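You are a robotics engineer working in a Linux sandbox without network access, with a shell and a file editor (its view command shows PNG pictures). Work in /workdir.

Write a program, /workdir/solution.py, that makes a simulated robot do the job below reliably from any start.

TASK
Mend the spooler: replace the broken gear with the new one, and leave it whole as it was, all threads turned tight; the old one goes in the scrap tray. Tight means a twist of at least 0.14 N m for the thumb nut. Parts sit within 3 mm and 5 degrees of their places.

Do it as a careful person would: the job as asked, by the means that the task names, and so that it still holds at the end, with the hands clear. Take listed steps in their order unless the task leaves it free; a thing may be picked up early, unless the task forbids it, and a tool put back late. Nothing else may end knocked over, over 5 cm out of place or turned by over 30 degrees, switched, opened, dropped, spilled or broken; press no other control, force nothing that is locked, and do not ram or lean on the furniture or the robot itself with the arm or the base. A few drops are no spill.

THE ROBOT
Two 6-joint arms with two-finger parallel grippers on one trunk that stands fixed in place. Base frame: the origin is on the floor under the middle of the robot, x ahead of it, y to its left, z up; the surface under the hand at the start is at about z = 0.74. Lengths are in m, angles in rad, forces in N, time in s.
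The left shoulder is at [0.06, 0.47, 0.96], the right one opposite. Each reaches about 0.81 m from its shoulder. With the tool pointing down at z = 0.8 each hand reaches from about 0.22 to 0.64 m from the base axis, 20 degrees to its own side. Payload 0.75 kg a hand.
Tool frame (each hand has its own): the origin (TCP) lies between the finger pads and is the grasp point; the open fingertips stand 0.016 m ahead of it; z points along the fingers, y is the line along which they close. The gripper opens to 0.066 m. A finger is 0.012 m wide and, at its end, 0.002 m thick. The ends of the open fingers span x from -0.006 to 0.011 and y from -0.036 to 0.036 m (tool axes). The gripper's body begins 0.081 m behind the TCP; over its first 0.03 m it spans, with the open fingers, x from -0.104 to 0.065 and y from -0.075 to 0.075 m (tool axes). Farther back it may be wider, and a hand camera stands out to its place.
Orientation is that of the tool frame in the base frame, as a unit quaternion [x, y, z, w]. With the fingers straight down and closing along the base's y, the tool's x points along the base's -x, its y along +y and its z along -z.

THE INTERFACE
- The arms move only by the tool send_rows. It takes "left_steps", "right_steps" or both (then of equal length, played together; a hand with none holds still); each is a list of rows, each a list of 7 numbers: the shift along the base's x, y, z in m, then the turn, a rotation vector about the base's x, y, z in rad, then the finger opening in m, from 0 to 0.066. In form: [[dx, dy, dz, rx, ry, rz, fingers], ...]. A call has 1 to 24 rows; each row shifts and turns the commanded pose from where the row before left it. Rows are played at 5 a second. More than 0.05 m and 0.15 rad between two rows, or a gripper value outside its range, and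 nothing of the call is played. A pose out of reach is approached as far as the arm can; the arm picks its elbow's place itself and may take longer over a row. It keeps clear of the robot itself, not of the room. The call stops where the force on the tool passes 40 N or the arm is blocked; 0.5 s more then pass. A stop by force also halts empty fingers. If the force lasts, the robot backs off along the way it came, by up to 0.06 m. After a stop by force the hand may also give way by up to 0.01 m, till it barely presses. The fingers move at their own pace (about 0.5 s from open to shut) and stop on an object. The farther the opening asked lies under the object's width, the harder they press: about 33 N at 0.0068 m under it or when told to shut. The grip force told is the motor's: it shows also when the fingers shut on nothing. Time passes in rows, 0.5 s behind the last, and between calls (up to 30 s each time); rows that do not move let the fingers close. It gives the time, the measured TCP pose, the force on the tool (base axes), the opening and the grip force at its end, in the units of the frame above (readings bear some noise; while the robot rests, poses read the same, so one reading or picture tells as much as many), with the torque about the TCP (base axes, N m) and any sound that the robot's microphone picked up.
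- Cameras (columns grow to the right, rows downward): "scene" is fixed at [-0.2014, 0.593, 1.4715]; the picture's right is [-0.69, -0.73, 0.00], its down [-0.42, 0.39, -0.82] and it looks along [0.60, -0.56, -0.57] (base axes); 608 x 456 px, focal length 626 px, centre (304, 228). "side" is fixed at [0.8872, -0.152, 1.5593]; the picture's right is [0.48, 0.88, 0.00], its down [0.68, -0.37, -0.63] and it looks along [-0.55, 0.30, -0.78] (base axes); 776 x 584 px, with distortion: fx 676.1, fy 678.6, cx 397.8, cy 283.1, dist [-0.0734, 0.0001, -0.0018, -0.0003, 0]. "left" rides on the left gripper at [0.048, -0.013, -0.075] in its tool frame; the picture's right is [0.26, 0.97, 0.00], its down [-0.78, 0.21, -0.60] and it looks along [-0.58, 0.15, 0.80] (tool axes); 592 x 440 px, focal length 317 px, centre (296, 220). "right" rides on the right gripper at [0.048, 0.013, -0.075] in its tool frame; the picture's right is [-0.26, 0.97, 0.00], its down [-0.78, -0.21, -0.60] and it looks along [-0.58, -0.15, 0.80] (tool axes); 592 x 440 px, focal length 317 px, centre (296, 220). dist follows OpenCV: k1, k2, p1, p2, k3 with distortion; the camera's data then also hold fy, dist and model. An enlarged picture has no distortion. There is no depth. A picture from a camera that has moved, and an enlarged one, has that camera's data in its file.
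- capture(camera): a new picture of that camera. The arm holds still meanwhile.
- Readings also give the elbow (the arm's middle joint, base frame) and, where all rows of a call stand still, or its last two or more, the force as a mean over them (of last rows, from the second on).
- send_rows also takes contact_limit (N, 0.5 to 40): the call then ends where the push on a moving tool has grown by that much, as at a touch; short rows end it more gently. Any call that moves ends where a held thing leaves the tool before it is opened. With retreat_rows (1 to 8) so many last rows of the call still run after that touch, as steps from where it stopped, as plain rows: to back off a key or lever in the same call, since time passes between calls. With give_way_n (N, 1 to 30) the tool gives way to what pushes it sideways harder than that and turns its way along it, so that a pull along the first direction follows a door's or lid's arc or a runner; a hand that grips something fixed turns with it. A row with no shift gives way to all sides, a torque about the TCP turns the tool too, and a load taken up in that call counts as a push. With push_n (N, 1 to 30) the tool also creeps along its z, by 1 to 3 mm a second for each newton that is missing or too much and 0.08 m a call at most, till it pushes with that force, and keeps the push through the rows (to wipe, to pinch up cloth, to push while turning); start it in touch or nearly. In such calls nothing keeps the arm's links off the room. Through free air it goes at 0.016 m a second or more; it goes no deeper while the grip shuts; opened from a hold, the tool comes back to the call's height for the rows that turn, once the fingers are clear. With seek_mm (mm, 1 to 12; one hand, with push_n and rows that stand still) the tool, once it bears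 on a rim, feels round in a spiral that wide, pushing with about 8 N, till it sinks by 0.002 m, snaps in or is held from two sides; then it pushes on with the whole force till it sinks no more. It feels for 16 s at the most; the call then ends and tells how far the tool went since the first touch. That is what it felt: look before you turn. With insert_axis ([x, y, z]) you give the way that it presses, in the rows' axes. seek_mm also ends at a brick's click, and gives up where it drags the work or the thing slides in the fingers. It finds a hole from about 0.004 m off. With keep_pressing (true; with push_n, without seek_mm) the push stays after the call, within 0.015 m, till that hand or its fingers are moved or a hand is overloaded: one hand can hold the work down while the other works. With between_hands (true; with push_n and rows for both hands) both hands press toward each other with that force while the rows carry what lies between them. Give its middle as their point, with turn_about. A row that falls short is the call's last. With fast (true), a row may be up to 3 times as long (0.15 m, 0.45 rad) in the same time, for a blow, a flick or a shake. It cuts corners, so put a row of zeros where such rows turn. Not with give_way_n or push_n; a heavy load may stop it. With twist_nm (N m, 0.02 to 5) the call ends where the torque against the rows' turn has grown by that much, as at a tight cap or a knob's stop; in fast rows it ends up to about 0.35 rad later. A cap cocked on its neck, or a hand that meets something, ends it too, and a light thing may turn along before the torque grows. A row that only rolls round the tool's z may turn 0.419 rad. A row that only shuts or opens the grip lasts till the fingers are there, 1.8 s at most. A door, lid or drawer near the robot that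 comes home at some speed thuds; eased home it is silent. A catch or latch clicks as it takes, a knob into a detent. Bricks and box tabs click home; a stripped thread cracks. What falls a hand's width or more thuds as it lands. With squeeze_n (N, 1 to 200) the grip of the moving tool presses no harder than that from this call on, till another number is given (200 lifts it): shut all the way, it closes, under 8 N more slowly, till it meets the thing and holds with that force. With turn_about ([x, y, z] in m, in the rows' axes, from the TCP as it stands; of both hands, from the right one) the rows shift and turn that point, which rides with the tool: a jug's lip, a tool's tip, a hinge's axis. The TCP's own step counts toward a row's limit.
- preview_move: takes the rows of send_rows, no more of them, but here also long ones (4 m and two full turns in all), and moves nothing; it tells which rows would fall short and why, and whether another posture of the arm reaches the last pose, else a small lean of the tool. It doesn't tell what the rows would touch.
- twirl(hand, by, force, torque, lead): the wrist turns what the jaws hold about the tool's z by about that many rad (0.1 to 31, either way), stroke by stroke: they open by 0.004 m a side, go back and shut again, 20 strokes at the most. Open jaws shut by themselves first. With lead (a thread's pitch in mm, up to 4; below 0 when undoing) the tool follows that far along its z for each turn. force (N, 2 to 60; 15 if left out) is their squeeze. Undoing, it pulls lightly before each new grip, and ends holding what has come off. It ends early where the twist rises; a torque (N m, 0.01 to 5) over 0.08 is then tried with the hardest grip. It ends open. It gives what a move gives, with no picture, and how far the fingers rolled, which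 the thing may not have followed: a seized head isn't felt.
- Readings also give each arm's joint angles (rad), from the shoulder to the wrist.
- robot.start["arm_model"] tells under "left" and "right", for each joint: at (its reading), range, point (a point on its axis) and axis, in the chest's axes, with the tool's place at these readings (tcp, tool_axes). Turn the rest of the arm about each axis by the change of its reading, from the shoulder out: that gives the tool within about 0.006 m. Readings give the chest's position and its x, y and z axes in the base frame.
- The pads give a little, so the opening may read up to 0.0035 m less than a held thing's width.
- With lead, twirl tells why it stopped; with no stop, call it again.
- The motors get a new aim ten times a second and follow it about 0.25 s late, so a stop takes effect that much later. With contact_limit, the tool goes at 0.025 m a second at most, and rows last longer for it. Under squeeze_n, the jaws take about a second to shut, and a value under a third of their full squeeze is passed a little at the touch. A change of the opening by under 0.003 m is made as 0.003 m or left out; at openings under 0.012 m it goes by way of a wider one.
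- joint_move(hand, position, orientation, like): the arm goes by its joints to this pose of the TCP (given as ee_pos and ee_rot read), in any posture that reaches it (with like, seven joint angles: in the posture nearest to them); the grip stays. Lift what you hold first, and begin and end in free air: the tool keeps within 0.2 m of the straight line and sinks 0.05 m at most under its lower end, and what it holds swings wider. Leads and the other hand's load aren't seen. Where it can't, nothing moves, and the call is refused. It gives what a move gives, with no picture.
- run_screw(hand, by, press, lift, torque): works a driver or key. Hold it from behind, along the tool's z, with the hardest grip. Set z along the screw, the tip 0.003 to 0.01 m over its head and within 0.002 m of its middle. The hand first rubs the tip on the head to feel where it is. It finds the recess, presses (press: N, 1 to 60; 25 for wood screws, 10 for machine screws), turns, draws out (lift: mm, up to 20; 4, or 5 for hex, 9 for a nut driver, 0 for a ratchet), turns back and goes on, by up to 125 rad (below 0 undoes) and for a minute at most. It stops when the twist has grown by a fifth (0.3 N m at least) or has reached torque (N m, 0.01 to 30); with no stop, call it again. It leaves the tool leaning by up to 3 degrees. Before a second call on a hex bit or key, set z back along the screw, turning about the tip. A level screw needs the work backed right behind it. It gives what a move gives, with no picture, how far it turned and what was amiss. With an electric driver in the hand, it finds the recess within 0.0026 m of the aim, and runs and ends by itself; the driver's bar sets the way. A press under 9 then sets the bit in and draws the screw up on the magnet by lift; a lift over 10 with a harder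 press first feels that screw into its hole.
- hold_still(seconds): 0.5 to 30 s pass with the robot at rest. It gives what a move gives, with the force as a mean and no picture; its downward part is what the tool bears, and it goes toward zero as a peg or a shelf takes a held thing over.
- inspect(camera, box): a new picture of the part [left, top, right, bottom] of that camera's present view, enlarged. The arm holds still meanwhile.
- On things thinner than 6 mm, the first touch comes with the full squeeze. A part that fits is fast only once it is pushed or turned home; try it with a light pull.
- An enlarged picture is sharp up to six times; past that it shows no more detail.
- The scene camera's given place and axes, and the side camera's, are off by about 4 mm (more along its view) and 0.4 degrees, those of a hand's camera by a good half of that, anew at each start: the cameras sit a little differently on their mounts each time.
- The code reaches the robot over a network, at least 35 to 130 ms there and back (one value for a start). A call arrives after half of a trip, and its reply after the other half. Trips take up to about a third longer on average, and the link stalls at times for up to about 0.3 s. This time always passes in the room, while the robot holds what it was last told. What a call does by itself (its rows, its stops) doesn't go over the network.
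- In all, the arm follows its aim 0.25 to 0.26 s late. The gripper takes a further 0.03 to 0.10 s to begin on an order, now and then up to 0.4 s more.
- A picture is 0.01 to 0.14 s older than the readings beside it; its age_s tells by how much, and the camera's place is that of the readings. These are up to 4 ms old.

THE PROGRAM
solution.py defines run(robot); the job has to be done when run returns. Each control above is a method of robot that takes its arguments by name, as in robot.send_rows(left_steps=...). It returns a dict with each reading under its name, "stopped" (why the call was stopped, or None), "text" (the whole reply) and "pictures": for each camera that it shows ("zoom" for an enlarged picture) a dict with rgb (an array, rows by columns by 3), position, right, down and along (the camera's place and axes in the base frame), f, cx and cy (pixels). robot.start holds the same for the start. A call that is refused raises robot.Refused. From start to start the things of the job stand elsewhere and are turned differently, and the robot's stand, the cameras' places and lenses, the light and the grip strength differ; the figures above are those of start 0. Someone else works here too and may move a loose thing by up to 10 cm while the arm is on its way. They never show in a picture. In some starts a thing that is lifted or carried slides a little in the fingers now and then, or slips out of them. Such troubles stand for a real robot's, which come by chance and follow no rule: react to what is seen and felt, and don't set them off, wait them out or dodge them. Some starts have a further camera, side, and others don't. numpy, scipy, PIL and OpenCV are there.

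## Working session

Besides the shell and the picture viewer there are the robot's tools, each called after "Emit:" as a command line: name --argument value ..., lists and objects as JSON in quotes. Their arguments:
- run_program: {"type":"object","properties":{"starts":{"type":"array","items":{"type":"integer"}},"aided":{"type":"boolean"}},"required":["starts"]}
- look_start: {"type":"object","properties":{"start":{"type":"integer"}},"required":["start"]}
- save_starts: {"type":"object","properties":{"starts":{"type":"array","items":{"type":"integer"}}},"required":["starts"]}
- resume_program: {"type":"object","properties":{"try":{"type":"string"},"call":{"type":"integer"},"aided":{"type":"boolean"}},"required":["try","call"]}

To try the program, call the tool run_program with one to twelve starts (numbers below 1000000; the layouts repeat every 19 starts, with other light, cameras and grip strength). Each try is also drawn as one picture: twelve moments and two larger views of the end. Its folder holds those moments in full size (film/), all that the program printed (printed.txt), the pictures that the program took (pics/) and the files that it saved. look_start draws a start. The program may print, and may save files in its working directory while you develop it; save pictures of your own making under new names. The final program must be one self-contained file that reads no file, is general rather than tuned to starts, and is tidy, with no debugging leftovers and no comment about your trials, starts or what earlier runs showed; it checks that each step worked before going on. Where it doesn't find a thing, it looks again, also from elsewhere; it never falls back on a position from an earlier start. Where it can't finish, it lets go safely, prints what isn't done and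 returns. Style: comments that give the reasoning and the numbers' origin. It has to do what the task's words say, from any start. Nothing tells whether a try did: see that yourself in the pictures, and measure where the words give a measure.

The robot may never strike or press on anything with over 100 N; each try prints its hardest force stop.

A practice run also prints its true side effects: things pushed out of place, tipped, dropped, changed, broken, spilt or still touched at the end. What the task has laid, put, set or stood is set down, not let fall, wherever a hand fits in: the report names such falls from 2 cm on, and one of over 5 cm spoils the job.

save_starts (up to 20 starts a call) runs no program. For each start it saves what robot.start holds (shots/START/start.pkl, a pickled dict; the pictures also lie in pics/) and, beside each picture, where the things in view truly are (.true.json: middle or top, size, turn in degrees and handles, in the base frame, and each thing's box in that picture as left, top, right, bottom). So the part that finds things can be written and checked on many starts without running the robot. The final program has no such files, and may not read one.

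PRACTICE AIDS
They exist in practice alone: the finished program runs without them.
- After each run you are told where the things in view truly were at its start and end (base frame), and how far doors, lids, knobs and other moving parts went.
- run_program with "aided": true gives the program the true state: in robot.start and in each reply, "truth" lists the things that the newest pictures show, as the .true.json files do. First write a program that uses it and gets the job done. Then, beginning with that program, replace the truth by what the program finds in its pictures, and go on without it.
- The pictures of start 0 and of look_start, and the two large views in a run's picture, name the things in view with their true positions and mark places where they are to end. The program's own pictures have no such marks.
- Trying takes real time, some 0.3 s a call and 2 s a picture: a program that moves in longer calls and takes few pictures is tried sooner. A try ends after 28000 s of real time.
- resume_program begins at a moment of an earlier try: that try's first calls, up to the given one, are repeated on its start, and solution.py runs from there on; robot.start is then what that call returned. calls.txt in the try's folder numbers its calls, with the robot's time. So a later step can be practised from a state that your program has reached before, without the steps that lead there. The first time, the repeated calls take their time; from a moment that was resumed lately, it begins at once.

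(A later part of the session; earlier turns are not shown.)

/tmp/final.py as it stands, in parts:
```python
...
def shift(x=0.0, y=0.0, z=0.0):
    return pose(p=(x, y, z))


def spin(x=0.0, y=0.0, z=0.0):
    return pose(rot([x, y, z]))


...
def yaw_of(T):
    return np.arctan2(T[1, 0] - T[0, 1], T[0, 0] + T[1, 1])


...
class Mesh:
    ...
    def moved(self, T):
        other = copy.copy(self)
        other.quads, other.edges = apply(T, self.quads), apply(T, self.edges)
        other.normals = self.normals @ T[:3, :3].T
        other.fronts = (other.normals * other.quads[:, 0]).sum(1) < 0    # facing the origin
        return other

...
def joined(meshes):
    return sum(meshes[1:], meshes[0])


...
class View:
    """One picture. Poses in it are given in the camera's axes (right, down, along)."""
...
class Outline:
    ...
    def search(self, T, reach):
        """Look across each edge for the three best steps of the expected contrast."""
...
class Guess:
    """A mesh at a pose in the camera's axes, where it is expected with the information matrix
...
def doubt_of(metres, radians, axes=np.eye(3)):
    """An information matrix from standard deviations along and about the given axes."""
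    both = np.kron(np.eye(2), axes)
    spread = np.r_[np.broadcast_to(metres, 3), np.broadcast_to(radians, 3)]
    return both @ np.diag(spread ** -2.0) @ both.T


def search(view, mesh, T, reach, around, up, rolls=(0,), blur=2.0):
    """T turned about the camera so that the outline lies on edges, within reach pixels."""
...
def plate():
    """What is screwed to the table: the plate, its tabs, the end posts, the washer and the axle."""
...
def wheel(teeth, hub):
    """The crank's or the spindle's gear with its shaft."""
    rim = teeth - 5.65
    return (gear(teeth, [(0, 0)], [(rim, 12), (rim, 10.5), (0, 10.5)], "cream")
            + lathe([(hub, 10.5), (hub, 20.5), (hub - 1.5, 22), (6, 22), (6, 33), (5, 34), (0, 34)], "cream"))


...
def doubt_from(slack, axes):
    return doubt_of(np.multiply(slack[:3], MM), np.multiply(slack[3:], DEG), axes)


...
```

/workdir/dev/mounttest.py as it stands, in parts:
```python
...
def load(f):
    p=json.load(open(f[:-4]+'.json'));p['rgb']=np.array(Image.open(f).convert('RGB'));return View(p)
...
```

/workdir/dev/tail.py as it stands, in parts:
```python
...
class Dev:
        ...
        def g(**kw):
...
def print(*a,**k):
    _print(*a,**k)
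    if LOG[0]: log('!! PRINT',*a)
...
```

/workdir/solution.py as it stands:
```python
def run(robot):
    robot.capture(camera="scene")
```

```bash
cd /workdir && sed -n 752,782p runs/068_start130/calls.txt | awk '{printf "%s:%s:%s ", $1,$2,$4}'; cat src/e_arm.py
```

```text
752:849.6:capture 753:852.2:send_rows 754:853.2:send_rows 755:853.9:send_rows 756:854.0:capture 757:856.6:send_rows 758:857.5:send_rows 759:858.3:send_rows 760:859.1:send_rows 761:859.9:send_rows 762:860.8:send_rows 763:861.5:send_rows 764:862.3:send_rows 765:863.1:send_rows 766:863.9:send_rows 767:864.7:send_rows 768:865.5:send_rows 769:866.2:send_rows 770:867.0:send_rows 771:867.8:send_rows 772:868.6:send_rows 773:869.8:send_rows 774:871.0:send_rows 775:872.1:send_rows 776:872.9:send_rows 777:874.7:send_rows 778:875.5:send_rows 779:877.3:send_rows 780:877.4:capture 781:880.3:send_rows 782:883.9:send_rows 

# ---------------------------------------------------------------- the arms

DOWN = spin(y=np.pi)        # fingers straight down, closing along y
OPEN = 0.066
JOINTS = [0, 1, 3, 4, 5, 6]  # the readings list a seventh joint that never moves
WRIST = 0.2                  # from the TCP back to the wrist's centre, by the arm's model
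REACH = 0.602                # from shoulder to wrist; at 0.606 the elbow is straight


class Retry(Exception):
    """A step went wrong in a way that another attempt may mend."""


class Chain:
    """The kinematics of one arm, from the robot's own description of it."""

    def __init__(self, model, chest):
        self.rest = np.array(model["at"])[JOINTS]
        self.high = np.array(model["range"])[JOINTS, 1]
        self.axes = unit(np.array(model["axis"])[JOINTS]) @ chest[:3, :3].T
        self.points = apply(chest, np.array(model["point"])[JOINTS])
        self.tool = chest @ pose(rot(rotvec(np.array(model["tool_axes"]).T)), model["tcp"])

    def forward(self, q):
        """The tool's pose at these joint angles, and how each joint nudges it."""
        T, axes, points = np.eye(4), np.zeros((6, 3)), np.zeros((6, 3))
        for i, (axis, point) in enumerate(zip(self.axes, self.points)):
            axes[i], points[i] = T[:3, :3] @ axis, T[:3, :3] @ point + T[:3, 3]
            R = rot(axis * (q[i] - self.rest[i]))
            T = T @ pose(R, point - R @ point)
        T = T @ self.tool
        return T, np.c_[np.cross(axes, T[:3, 3] - points), axes].T

    def inverse(self, T, q, zero=0.0):
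        """Joint readings for the pose T, starting from q; zero is what they lack of the true angles.
        Beyond reach, or where the wrist would bend to within 0.06 rad of its stop, the tool leans."""
        scale = np.array([1, 1, 1, 0.05, 0.05, 0.05])
        for _ in range(40):
            now, jacobian = self.forward(q + zero)
            overbent = max(q[4] - self.high[4] + 0.06, 0)
            J = np.r_[jacobian * scale[:, None], np.eye(1, 6, 4) * (overbent > 0)]
            step = np.linalg.solve(J.T @ J + 1e-6 * np.eye(6), J.T @ np.r_[gap(T, now) * scale, -overbent])
            q = q + step * min(1, 0.3 / max(abs(step).max(), 1e-9))
            if abs(step).max() < 1e-5:
                break
        return q


class Hand:
    """One arm. Poses given to it and by it are true ones: the readings, corrected by the joint
    offsets (zero) and the small rest (local) that its camera has shown."""

    # Half the dead band that friction gives each joint (rad), measured by stepping to and fro,
    # and how far the aim is ahead of the joint in the middle of that band.
    PLAY = np.array([2.0, 14.0, 5.0, 1.5, 2.0, 1.5]) * 1e-3
    SAG = np.array([0.0, -16.0, -8.0, 0.0, 0.0, 0.0]) * 1e-3
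    STIFFNESS = np.array([280, 280, 280, 120, 120, 17])    # N m/rad, from pressing on the table

    def __init__(self, robot, side):
        self.robot, self.side = robot, side
        start = robot.start
        chest = pose(np.array(start["chest axes"]).T, start["chest position"])
        self.chain = Chain(start["arm_model"][side], chest)
        self.shoulder = self.chain.points[1]
        self.q = self.chain.rest
        self.zero, self.local = np.zeros(6), np.zeros(6)
        # The motors' aim is not told, so it is tracked: aim = joint + bias + a lead within PLAY.
        self.aim, self.bias = self.chain.tool, self.SAG
        self.told_mount = inv(self.chain.tool) @ View(start["pictures"][side]).camera
        self.mount = self.told_mount    # the camera's true pose in the tool frame
        self.order = OPEN               # the opening last asked for
        self.held, self.snapped, self.pictures = None, False, 1
        self.note(start)

    def note(self, reply):
        """Take in the readings. The joints are rounded coarsely, the position finely: merge them."""
        side = self.side
        q = np.array(reply[side + "_joint angles"])[JOINTS]
        read = pose(Rotation.from_quat(reply[side + "_ee_rot"]).as_matrix(), reply[side + "_ee_pos"])
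        self.q = self.merged(q, read, 0.7e-3)
        self.width = reply[side + "_grip_width"]
        self.twist = np.array(reply[side + "_wrist_torque"]) @ read[:3, 2]
        self.force = np.array(reply.get(side + "_mean force", reply[side + "_ft_force"]))
        heard = str(reply.get("heard"))    # a push fit snaps as it goes on, and pops as it comes off
        self.snapped = heard.rfind("snap") > heard.rfind("pop") or (self.snapped and "pop" not in heard)

    def merged(self, q, read, roughness):
        now, jacobian = self.chain.forward(q)
        weight = 0.7e-3 / np.repeat([0.05 * MM, roughness], 3)
        J = jacobian * weight[:, None]
        return q + np.linalg.solve(J.T @ J + np.eye(6), J.T @ (gap(read, now) * weight))

    @property
    def tool(self):
        return nudged(self.chain.forward(self.q + self.zero)[0], self.local)

    @property
    def camera(self):
        return self.tool @ self.mount

    def angles(self, T, near=None):
        return self.chain.inverse(nudged(T, -self.local), self.q if near is None else near, self.zero)

    def aimed(self):
        return self.chain.inverse(self.aim, self.q)

    def posture(self, T):
        """Joint angles for a pose far from the present one. The roll joint cannot pass half a turn."""
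        q = self.chain.rest.copy()
        now, jacobian = self.chain.forward(q)
        q[5] += rotvec(swing(T[:3, 2], now[:3, 2]) @ T[:3, :3] @ now[:3, :3].T) @ jacobian[3:, 5]
        q = self.angles(T, q)
        return np.r_[q[:5], wrap(q[5])]

    def winding(self, q):
        """How far the wrist is rolled from its middle, clockwise as seen from above."""
        T, jacobian = self.chain.forward(q)
        return q[5] * (jacobian[3:, 5] @ T[:3, 2])

    def wound(self, T, winding):
        return T @ spin(z=winding - self.winding(self.posture(T)))

    def stretch(self, T):
        """From shoulder to wrist. The upper arm cannot sink below 0.153 rad above level, so the
        way to a lower wrist leads round the elbow and is longer."""
        arm = T[..., :3, 3] - WRIST * T[..., :3, 2] - self.shoulder
        return norm(arm) + 0.31 * np.maximum(0.153 - arm[..., 2] / REACH, 0) ** 2

    def within_reach(self, T, point=(0, 0, 0)):
        """T, leaned about a point that rides with the tool, as far as the arm's length asks."""
        for _ in range(90):
            if self.stretch(T) > REACH:
                lean = 0.5 * DEG * unit(np.cross(T[:3, 2], T[:3, 3] - self.shoulder))
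                T = nudged(T @ shift(*point), np.r_[0, 0, 0, lean]) @ inv(shift(*point))
        return T

    def send(self, poses, width=None, turn=0.145, **options):
        """Move the aim through these poses, in rows no longer than the robot takes. It rounds rows
        to four places; so does this, or the tracked aim would drift from the true one."""
        self.order = self.order if width is None else float(np.clip(width, 0, OPEN))
        aims = [self.aim]
        for T in poses:
            last, step = aims[-1], gap(T, aims[-1])
            count = int(max(norm(step[:3]) / 0.048, norm(step[3:]) / turn)) + 1
            aims += [nudged(last, np.round(step / count, 4) * (k + 1)) for k in range(count)]
        for k in range(0, len(aims) - 1, 24):
            part = aims[k:k + 25]
            rows = [[*map(float, gap(b, a)), self.order] for a, b in zip(part, part[1:])]
            reply = self.robot.send_rows(**{self.side + "_steps": rows}, **options)
            self.note(reply)
            self.aim = part[-1]
            if reply["stopped"] or "out of reach" in reply["text"]:
                self.aim = self.chain.forward(self.q)[0]    # the robot puts the aim about where the tool is
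                raise Retry(f"the {self.side} arm stopped: {reply['stopped'] or 'out of reach'}")
            if self.lost_hold():
                raise Retry(f"the {self.held.name} slipped out")

    def anchor(self, rise):
        """Go up by a joint move. Rows only shift the aim; this sets it to a pose that is known."""
        T = self.within_reach(raised(self.chain.forward(self.q)[0], rise))
        self.note(self.robot.joint_move(hand=self.side, position=T[:3, 3].tolist(),
                                        orientation=Rotation.from_matrix(T[:3, :3]).as_quat().tolist(),
                                        like=np.insert(self.q, 2, 0).tolist()))
        self.aim, self.bias = T, self.SAG

    def lost_hold(self):
        return self.held is not None and self.width < self.held.width - 7 * MM

    def follow(self, path, rest=0, pressing=False, **options):
        """Play a list of joint angles, leading every joint through its dead band."""
        begin = last = self.q
        lead = np.clip(self.aimed() - self.q - self.bias, -self.PLAY, self.PLAY)
        poses = []
        for q in path:
            moving = abs(q - last) > 0.3e-3
            lead = np.where(moving, np.sign(q - last) * self.PLAY, lead)
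            last = np.where(moving, q, last)
            poses.append(self.chain.forward(q + self.bias + lead)[0])
        self.send(poses + poses[-1:] * rest, **options)
        if not pressing:
            # A joint that did not budge has more dead band than thought: push it on next time.
            stuck = abs(self.q - begin) < 0.3 * abs(last - begin)
            short = self.aimed() - self.q - self.bias - lead
            change = np.where(stuck, short + 0.3 * lead, 0.5 * short * (last != begin))
            self.bias = np.clip(self.bias + change, self.SAG - 0.04, self.SAG + 0.04)

    def line(self, goal, pace=0.03):
        start, q, path = self.tool, self.q, []
        step = gap(goal, start)
        count = int(np.ceil(max(norm(step[:3]) / pace, norm(step[3:]) / 0.1, 1)))
        for k in range(1, count + 1):
            q = self.angles(nudged(start, step * k / count), q)
            path.append(q)
        return path

    def go(self, goal, pace=0.03, **options):
        self.follow(self.line(goal, pace), **options)

    def relax(self):
        """Put every joint's aim in the middle of its dead band, so that the tool pushes on nothing."""
        self.bias = np.clip(self.bias, self.SAG - 0.005, self.SAG + 0.005)
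        self.send([self.chain.forward(self.q + self.bias)[0]])

    def roll(self, angle, **options):
        """Turn about the fingers' axis; positive is clockwise as seen from above."""
        count = int(abs(angle) / 0.4) + 1
        self.send([self.aim @ spin(z=angle * (k + 1) / count) for k in range(count)], turn=0.41, **options)

    def grip(self, width):
        """Move the fingers alone, till they are there or have stopped; they may start late."""
        for again in range(3):
            before = self.width
            self.send([self.aim], width)
            if abs(self.width - self.order) < 2 * MM or (again and abs(self.width - before) < 1 * MM):
                break

    def miss(self, goal, point):
        """The step from the tool's pose to the goal, at a point that rides with the tool."""
        return gap(goal @ shift(*point), self.tool @ shift(*point))

    def creep(self, step, point):
        """Shift a point that rides with the tool. The wrist joints move in jerks of about half a
        degree, so they rest and the three big joints do the fine work."""
        T, jacobian = self.chain.forward(self.q + self.zero)
        J = (lever(T[:3, :3] @ point) @ jacobian)[:3, :3]
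        turn = np.linalg.solve(J.T @ J + 0.03 ** 2 * np.eye(3), J.T @ step)
        self.follow([self.q + np.r_[turn, 0, 0, 0]])

    def settle(self, goal, point=(0, 0, 0), across=0.8 * MM, height=1.5 * MM, tries=6):
        """Correct till the point is where the goal puts it, unless something is in the way."""
        force = self.force
        for _ in range(tries):
            miss = self.miss(goal, point)
            askew = norm(miss[3:]) > 0.8 * DEG
            if norm(miss[:2]) < across and abs(miss[2]) < height and not askew:
                return
            if askew or norm(miss[:3]) > 4 * MM:
                self.go(goal)
            else:
                self.creep(miss[:3], point)
            if norm(self.force - force) > 20:
                return self.relax()

    def advance(self, goal, point=(0, 0, 0), way=-1, step=2 * MM):
        """Step down (way 1: up) to the goal, taking out the miss in the other directions too.
        Gives the height that is left where something is in the way.

        The force reading is blurred by friction, and a joint may stick for a step or two in free
        air. So a block is a stall together with some force, or a long stall, or much force."""
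        left, stalls = way * self.miss(goal, point)[2], 0
        forces = [self.force[2]]
        for _ in range(40):
            if left < 0.4 * MM:
                break
            miss = self.miss(goal, point)
            miss[2] = way * min(left + 0.3 * MM, step) if stalls == 0 else way * 1.5 * MM
            self.follow([self.angles(nudged(self.tool @ shift(*point), miss) @ shift(*-np.array(point)))])
            before, left = left, way * self.miss(goal, point)[2]
            stalls = stalls + 1 if before - left < 0.6 * MM else 0
            push = way * (np.median(forces) - self.force[2])
            if (stalls >= 2 and push > 6) or stalls >= 4 or push > 14:
                self.relax()
                break
            if stalls == 0:
                forces.append(self.force[2])
        return left

    def press(self, force, point):
        """Push straight down at a point that rides with the tool, till it has grown by this force
        or something snaps home. Each joint is aimed ahead by what its share of the load asks."""
        T, jacobian = self.chain.forward(self.q + self.zero)
        per_newton = -(lever(T[:3, :3] @ point) @ jacobian)[2] / self.STIFFNESS
        easy, begin = self.force[2], self.aimed()
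        for asked in np.arange(4, 1.5 * force + 8, 4):
            if self.force[2] - easy < force and not self.snapped:
                self.send([self.chain.forward(begin + asked * per_newton)[0]] * 3)

    def picture(self, box=None):
        if box is None:
            view = View(self.robot.capture(camera=self.side)["pictures"][self.side])
            # Readings and pictures are both noisy, so the mount that links them is a running mean.
            self.pictures += 1
            linked = gap(inv(self.chain.forward(self.q)[0]) @ view.camera, self.told_mount)
            linked = np.clip(linked, -0.6 * MM, 0.6 * MM) * [1, 1, 1, 0, 0, 0]
            self.told_mount = nudged(self.told_mount, linked / min(self.pictures, 12))
            self.q = self.merged(self.q, view.camera @ inv(self.told_mount), 0.15e-3)
            return view
        return View(self.robot.inspect(camera=self.side, box=box)["pictures"]["zoom"],
                    592 / (box[2] - box[0]))


def facing(point, heading, lean=0.0):
    """A tool pose with a level closing line. The camera looks toward the heading, and the
    fingers lean that way."""
    return shift(*point) @ spin(z=heading) @ spin(y=-lean) @ DOWN
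```

```bash
cd /workdir && cp old/final_v2.py solution.py && cat src/c_vision.py | sed -n 1,260p; cat dev/dw.py | head -40
```

```text
# ---------------------------------------------------------------- fitting a shape to a picture

# Brightness and two opponent colours; colour counts more, since shadows change brightness alone.
OPPONENT = np.array([[0.25, 0.35, 0.15], [1.0, -1.0, 0.0], [0.0, -1.0, 1.0]]).T
# The clear cover may be darker or lighter than what is behind it, but it is always greener, by
# about 6 grey levels. These RGB weights give zero for white and for the table, lit or shaded.
GREENNESS = 3 * np.linalg.solve(OPPONENT, (-0.575, 1, -0.425))


class View:
    """One picture. Poses in it are given in the camera's axes (right, down, along)."""

    def __init__(self, picture, enlarged=1.0):
        self.rgb = picture["rgb"]
        self.blur = np.sqrt(enlarged)    # an edge's doubt in pixels, against a plain picture's
        self.f = picture["f"]
        self.centre = np.array([picture["cx"], picture["cy"]]) - 0.5
        self.size = np.array(self.rgb.shape[1::-1])
        axes = np.array([picture["right"], picture["down"], picture["along"]]).T
        self.camera = pose(Rotation.from_matrix(axes).as_matrix(), picture["position"])
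        self.tones = self.rgb.astype(np.float32) @ OPPONENT.astype(np.float32)

    def project(self, points):
        return points[..., :2] / np.maximum(points[..., 2:], 1e-3) * self.f + self.centre

    def rays(self, pixels):
        flat = (np.asarray(pixels, float) - self.centre) / self.f
        return np.concatenate([flat, np.ones_like(flat[..., :1])], -1)

    def holds(self, pixels, margin=0):
        return ((pixels > margin) & (pixels < self.size - 1 - margin)).all(-1)


def sample(image, pixels):
    pixels = pixels.astype(np.float32)
    return cv2.remap(image, pixels[..., 0], pixels[..., 1], cv2.INTER_LINEAR,
                     borderMode=cv2.BORDER_REPLICATE)


def cast(view, meshes, pixels, up):
    """Depth, expected RGB and mesh number of the nearest face at each pixel; behind all lies
    the table."""
    count, p = len(pixels), pixels.astype(np.float32)
    depth, owner = np.full(count, np.inf), np.full(count, -1)
    colour = np.tile(PAINT_RGB[PAINT_INDEX["table"]], (count, 1))
    for number in sorted(range(len(meshes) if count else 0), key=lambda k: not meshes[k].opaque):
        mesh = meshes[number]
        faces = np.flatnonzero(mesh.fronts & (mesh.quads[..., 2].min(1) > 2 * MM))
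        corners = view.project(mesh.quads[faces]).astype(np.float32)
        low, high = corners.min(1), corners.max(1)
        near = ((high >= p.min(0)) & (low <= p.max(0))).all(1)
        if not near.any():
            continue
        faces, corners, low, high = faces[near], corners[near], low[near], high[near]
        some = np.flatnonzero(((p >= low.min(0)) & (p <= high.max(0))).all(1))
        x, y = p[some, :1], p[some, 1:]
        i, j = np.nonzero((x >= low[:, 0]) & (x <= high[:, 0]) & (y >= low[:, 1]) & (y <= high[:, 1]))
        i = some[i]
        a = corners[j] - p[i, None]
        b = np.roll(a, -1, axis=1)
        inside = (a[..., 0] * b[..., 1] - a[..., 1] * b[..., 0] <= 1e-3).all(1)
        i, j = i[inside], faces[j[inside]]
        reach = ((mesh.normals[j] * mesh.quads[j, 0]).sum(1)
                 / np.minimum((mesh.normals[j] * view.rays(pixels[i])).sum(1), -1e-9))
        order = np.argsort(-reach)
        order = order[reach[order] < depth[i[order]]]
        i, j = i[order], j[order]
        if mesh.opaque:    # upright faces get about half the light of level ones; white stays bright
            shade = np.where(mesh.paint[j] == PAINT_INDEX["white"], 0.06, 0.38)
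            light = 1 - shade * (1 - np.clip(mesh.normals[j] @ up, -0.5, 1))
            depth[i], owner[i] = reach[order], number
            colour[i] = PAINT_RGB[mesh.paint[j]] * light[:, None]
        else:              # the cover lets through about half of the light, and adds some green
            colour[i] = 0.45 * colour[i] + (38, 54, 52)
    return depth, colour, owner


class Outline:
    """Points on the edges of a mesh that show in a view, each with the edge's direction and the
    contrast expected across it. around lists the other meshes in view; up is the world's up."""

    def __init__(self, view, mesh, T, around, up):
        self.view, self.glass = view, not mesh.opaque
        body = mesh.moved(T)
        front = body.fronts[body.sides]
        drawn = (front[:, 0] != front[:, 1]) | (front[:, 0] & body.sharp)
        edge = np.flatnonzero(drawn & (body.edges[..., 2].min(1) > 10 * MM))
        ends = view.project(body.edges[edge])
        near = ((ends.max(1) > 0) & (ends.min(1) < view.size)).all(1)
        edge, length = edge[near], norm(ends[near, 1] - ends[near, 0])
        run = np.r_[0, np.cumsum(length)]
        marks = np.arange(0.5, run[-1], max(2.0 * view.blur, run[-1] / 1200))
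        k = np.searchsorted(run, marks) - 1
        self.edge, self.part = edge[k], (marks - run[k]) / length[k]
        self.along = mesh.edges[self.edge, 1] - mesh.edges[self.edge, 0]
        self.points = mesh.edges[self.edge, 0] + self.part[:, None] * self.along
        self.contrast = np.zeros_like(self.points)
        self.keep(view.holds(self.placed(T)[1], 3))

        seen, pixels, across = self.placed(T)
        both = np.r_[pixels + 0.6 * across, pixels - 0.6 * across]
        depth, colour, owner = cast(view, [body, *around], both, up)
        step = np.subtract(*(colour @ OPPONENT).reshape(2, -1, 3))
        if self.glass:
            step = np.outer(step @ GREENNESS, unit(GREENNESS))
        self.contrast = unit(step) * (norm(GREENNESS) if self.glass else 1)
        nearer = depth.reshape(2, -1) < seen[:, 2] - 1.0 * MM - 2 * seen[:, 2] / view.f
        free = ~nearer.all(0) & ~(nearer & (owner.reshape(2, -1) > 0)).any(0)
        self.keep(free & (norm(step) > 14))

    def keep(self, which):
        for name in ("edge", "part", "along", "points", "contrast"):
            setattr(self, name, getattr(self, name)[which])

    def placed(self, T):
        """The points in the camera's axes, their pixels and the edge normals in the picture."""
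        seen = apply(T, self.points)
        pixels = self.view.project(seen)
        tangent = unit(self.view.project(seen + 1e-3 * self.along @ T[:3, :3].T) - pixels)
        return seen, pixels, np.c_[-tangent[:, 1], tangent[:, 0]]

    def search(self, T, reach):
        """Look across each edge for the three best steps of the expected contrast."""
        _, self.pixels, self.across = self.placed(T)
        offsets = np.arange(-reach - 2, reach + 2.1, 0.5)
        tangent = np.c_[self.across[:, 1], -self.across[:, 0]]
        lines = self.pixels[:, None] + offsets[:, None] * self.across[:, None]
        tones = sum(sample(self.view.tones, lines + s * tangent[:, None]) for s in (-1, 0, 1)) / 3
        tones = cv2.GaussianBlur(tones, (7, 1), 1.4)
        step = tones[:, 4:] - tones[:, :-4]
        score = (step * self.contrast[:, None]).sum(2)
        if self.glass:    # where it mirrors the ceiling it is bright instead of green
            score = np.maximum(score, 0.4 * step[..., 0] * np.sign(self.contrast @ GREENNESS)[:, None])
        else:
            score -= 0.4 * np.sqrt(np.maximum((step ** 2).sum(2) - score ** 2, 0))
        left, mid, right = score[:, :-2], score[:, 1:-1], score[:, 2:]
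        peaks = np.where((mid > left) & (mid >= right) & (mid > 4), mid, 0)
        best = np.argsort(-peaks, axis=1)[:, :3]
        left, mid, right, peaks = (np.take_along_axis(v, best, 1) for v in (left, mid, right, peaks))
        fine = 0.25 * (right - left) / np.maximum(2 * mid - left - right, 1e-6)
        self.found = offsets[3:-3][best] + np.clip(fine, -0.25, 0.25)
        self.strength = peaks ** 2 / (peaks ** 2 + 9.0 ** 2) * peaks / np.maximum(peaks[:, :1], 1e-6)

    def misses(self, T, spread):
        """For each point: pixels to the edge found, its weight, and how a nudge of T moves it."""
        seen = apply(T, self.points)
        moved = ((self.view.project(seen) - self.pixels) * self.across).sum(1)
        miss = self.found - moved[:, None]
        weight = self.strength / (1 + (miss / spread) ** 2) ** 2
        total = weight.sum(1)
        flat = (self.across * seen[:, :2]).sum(1) / seen[:, 2]
        pull = np.c_[self.across, -flat] * self.view.f / seen[:, 2:]
        return ((weight * miss).sum(1) / np.maximum(total, 1e-9), np.minimum(total, 1),
                np.c_[pull, np.cross(seen - T[:3, 3], pull)])

    def best_shift(self, T, reach, blur):
        """The shift in pixels that lays most of the outline on edges, and how well it then fits."""
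        _, pixels, across = self.placed(T)
        tones = cv2.GaussianBlur(self.view.tones, (0, 0), blur)
        slopes = np.dstack([cv2.Sobel(tones, -1, 1, 0), cv2.Sobel(tones, -1, 0, 1)]) * blur / 4
        slopes = np.pad(slopes, ((reach, reach), (reach, reach), (0, 0)))
        wanted = np.c_[self.contrast * across[:, :1], self.contrast * across[:, 1:]]
        stride, votes = max(1, int(blur)), 0
        chosen = np.flatnonzero(self.view.holds(pixels))[::max(1, len(pixels) // 300)]
        for (x, y), w in zip(np.rint(pixels[chosen]).astype(int), wanted[chosen].astype(np.float32)):
            patch = slopes[y:y + 2 * reach + 1:stride, x:x + 2 * reach + 1:stride]
            votes = votes + np.clip(patch @ w / 25, -0.3, 1)
        if not len(chosen):
            return np.zeros(2), 0.0
        row, column = np.unravel_index(np.argmax(votes), votes.shape)
        return np.array([column, row]) * stride - reach, votes.max() / len(chosen)


class Guess:
    """A mesh at a pose in the camera's axes, where it is expected with the information matrix
    doubt. A guess that rides is expected to move along with the first guess of its fit.
    The fit leaves here the pose and its covariance, the number of outline points that should show
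    (shown), that of those on edges (count), their share (support) and the verdict (seen)."""

    def __init__(self, mesh, T, doubt, rides=False, start=None):
        self.mesh, self.prior, self.doubt, self.rides = mesh, T, doubt, rides
        self.T = T if start is None else start
        self.outlines, self.traced = [], None

    def trace(self, views, around, up):
        self.traced = self.T
        outlines = [Outline(view, self.mesh, self.T, around, up) for view in views]
        self.outlines = [outline for outline in outlines if len(outline.points) > 5]

    def stale(self):
        return self.traced is None or abs(gap(self.T, self.traced) / np.repeat([MM, DEG], 3)).max() > 1


def lever(arm):
    """How a nudge about one point shows at another, arm away from it."""
    matrix = np.eye(6)
    matrix[:3, 3:] = np.cross(arm, np.eye(3))
    return matrix


def fit(views, guesses, around, up, reaches=(6, 3, 2)):
    """Move the guesses till their outlines lie on the edges of the views, which share one camera
    pose. reaches tells for each round how many pixels away an edge is sought."""
    first, size = guesses[0], 6 * len(guesses)
    for reach in reaches:
        solids = [(guess, guess.mesh.moved(guess.T)) for guess in guesses]
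        for guess in guesses:
            if guess.stale():
                guess.trace(views, around + [m for g, m in solids if g is not guess], up)
            for outline in guess.outlines:
                outline.search(guess.T, np.ceil(reach * outline.view.blur) + 1)
        for spread in np.geomspace(reach, max(reach / 3, 1.0), 5):
            information, pull = np.zeros((size, size)), np.zeros(size)
            for k, guess in enumerate(guesses):
                own, J, prior = slice(6 * k, 6 * k + 6), np.eye(6, size, 6 * k), guess.prior
                if guess.rides:
                    prior = first.T @ inv(first.prior) @ prior
                    J[:, :6] = -lever(prior[:3, 3] - first.T[:3, 3])
                information += J.T @ guess.doubt @ J
                pull += J.T @ guess.doubt @ gap(prior, guess.T)
                for outline in guess.outlines:
                    miss, weight, J = outline.misses(guess.T, spread * outline.view.blur)
                    # Neighbouring points err alike, so each counts as if good to about 2 pixels.
                    weight = weight / (2 * spread * outline.view.blur) ** 2
                    information[own, own] += J.T @ (J * weight[:, None])
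                    pull[own] += J.T @ (weight * miss)
            covariance = np.linalg.inv(information)
            for guess, step in zip(guesses, (covariance @ pull).reshape(-1, 6)):
                guess.T = nudged(guess.T, step)
    for k, guess in enumerate(guesses):
        hits = np.concatenate([[0]] + [o.misses(guess.T, 1.5 * o.view.blur)[1] for o in guess.outlines])
        guess.support, guess.count, guess.shown = hits.mean(), hits.sum(), len(hits) - 1
        guess.seen = guess.support > 0.3 and guess.count > 25
        guess.covariance = covariance[6 * k:6 * k + 6, 6 * k:6 * k + 6]


def doubt_of(metres, radians, axes=np.eye(3)):
    """An information matrix from standard deviations along and about the given axes."""
    both = np.kron(np.eye(2), axes)
    spread = np.r_[np.broadcast_to(metres, 3), np.broadcast_to(radians, 3)]
    return both @ np.diag(spread ** -2.0) @ both.T


def search(view, mesh, T, reach, around, up, rolls=(0,), blur=2.0):
    """T turned about the camera so that the outline lies on edges, within reach pixels."""
    outline = Outline(view, mesh, T, around, up)
    if len(outline.points) < 20:
        return T
    middle = unit(apply(T, outline.points).mean(0))
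    found = []
    for roll in rolls:
        rolled = pose(rot(middle * roll)) @ T
        offset, score = outline.best_shift(rolled, int(reach), blur)
        aim = unit(view.rays(view.project(middle) + offset))
        found.append((pose(swing(middle, aim)) @ rolled, score))
    return max(found, key=lambda f: f[1])[0]


import glob,os
os.chdir('/tmp')
for f in sorted(glob.glob('/workdir/src/*.py'))+['/workdir/dev/tail.py']:
    exec(compile(open(f).read(),f,'exec'))
from plot import panel,grid
def R(n,s=None): return sorted(glob.glob('/workdir/runs/%03d_start%s'%(n,'*' if s is None else s)))[-1]+'/'
```

```bash
cd /workdir && cat > dev/phase.py <<'E'
import sys,json
import dw; from dw import *
run,B0=sys.argv[1],shift(float(sys.argv[2]),float(sys.argv[3]),0.74)
pl,w36,w16=plate(),wheel(36,10),wheel(16,8)
Ts=[np.eye(4),shift(0,CRANK_Y*MM,16*MM),shift(0,SPINDLE_Y*MM,16*MM)]
asm=joined([m.moved(T) for m,T in zip((pl,w36,w16),Ts)])
for n in sys.argv[4:]:
    p=json.load(open(f'/workdir/runs/{run}/pics/{n}.json'));p['rgb']=cv2.imread(f'/workdir/runs/{run}/pics/{n}.png')[...,::-1].copy()
    v=View(p);T0=inv(v.camera)@B0
    T0=search(v,asm,T0,70,[],T0[:3,2],np.array([-6,-3,0,3,6])*DEG)
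    best=None
    for a in (0,3.3,6.6):
        gs=[Guess(pl,T0,doubt_of(10*MM,4*DEG)),Guess(w36,T0@Ts[1],doubt_from((.15,.15,.15,.3,.3,30),T0[:3,:3]),True,T0@Ts[1]@spin(z=a*DEG)),Guess(w16,T0@Ts[2],doubt_from((.15,.15,.15,.3,.3,30),T0[:3,:3]),True)]
        fit([v],gs,[],T0[:3,2],(14,10,6,4,2,2))
        if best is None or sum(g.count for g in gs)>sum(g.count for g in best): best=gs
    print(n,['%.2f/%d'%(g.support,g.count) for g in best],'crank gear %.1f spindle %.1f'%tuple(yaw_of(inv(best[0].T)@g.T)/DEG for g in best[1:]))
E
dev/py dev/phase.py 068_start130 0.37 0.014 377_left 380_left 390_left 400_left 409_left 414_left 416_left 430_left 472_left 478_left 501_left 526_left 529_left 550_left 573_left 580_left 785_left 806_left 810_left 835_left 859_right 887_right
```

```text
377_left ['0.52/436', '0.55/295', '0.39/162'] crank gear 0.2 spindle 0.2
380_left ['0.33/278', '0.51/434', '0.29/147'] crank gear 0.3 spindle 0.4
390_left ['0.26/219', '0.53/418', '0.29/141'] crank gear 0.3 spindle 0.1
400_left ['0.38/264', '0.67/420', '0.64/181'] crank gear -4.7 spindle 0.1
409_left ['0.37/235', '0.65/433', '0.62/216'] crank gear -4.6 spindle 0.2
414_left ['0.58/478', '0.68/264', '0.62/280'] crank gear -4.6 spindle 0.2
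416_left ['0.48/378', '0.73/424', '0.67/364'] crank gear 5.5 spindle 0.3
430_left ['0.34/268', '0.67/351', '0.21/106'] crank gear -4.6 spindle 0.3
472_left ['0.37/300', '0.69/373', '0.10/52'] crank gear -4.6 spindle -4.2
478_left ['0.37/294', '0.70/392', '0.16/83'] crank gear 5.5 spindle 0.6
501_left ['0.43/346', '0.70/422', '0.64/354'] crank gear 5.5 spindle 0.4
526_left ['0.31/257', '0.54/391', '0.18/79'] crank gear 5.5 spindle 0.2
529_left ['0.30/244', '0.55/419', '0.17/78'] crank gear 5.5 spindle 22.8
550_left ['0.07/55', '0.49/455', '0.08/37'] crank gear 12.6 spindle -14.9
573_left ['0.48/429', '0.23/154', '0.30/172'] crank gear -4.7 spindle 0.3
580_left ['0.46/407', '0.22/148', '0.24/139'] crank gear -4.6 spindle 0.4
785_left ['0.43/309', '0.56/408', '0.13/74'] crank gear 5.4 spindle 0.5
806_left ['0.20/170', '0.17/149', '0.19/81'] crank gear 0.2 spindle -11.0
810_left ['0.09/76', '0.32/282', '0.12/47'] crank gear -3.1 spindle 1.6
835_left ['0.41/355', '0.38/339', '0.23/90'] crank gear 6.9 spindle -9.4
859_right ['0.25/165', '0.27/193', '0.04/17'] crank gear 6.9 spindle 9.8
887_right ['0.05/36', '0.31/217', '0.03/13'] crank gear 0.3 spindle 5.8
```

```bash
cd /workdir && cmp solution.py runs/068_start141/solution.py && cmp solution.py runs/067_start118/solution.py && echo "same file as in both batches"; grep -n -i "open(\|pickle\|truth\|imwrite\|start [0-9]" solution.py; grep -c "slipped out\|left the tool" runs/06[78]_start*/printed.txt | grep -v ":0"; grep -l "met something" runs/06[78]_start*/printed.txt; grep -h -o "twist of [0-9.]*" runs/06[78]_start*/printed.txt | sort | sed -n '1p;$p'
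```

```text
same file as in both batches
runs/067_start119/printed.txt:2
runs/068_start130/printed.txt:1
runs/068_start139/printed.txt:1
runs/068_start141/printed.txt:1
runs/067_start123/printed.txt
runs/067_start127/printed.txt
twist of 0.25
twist of 0.31
```

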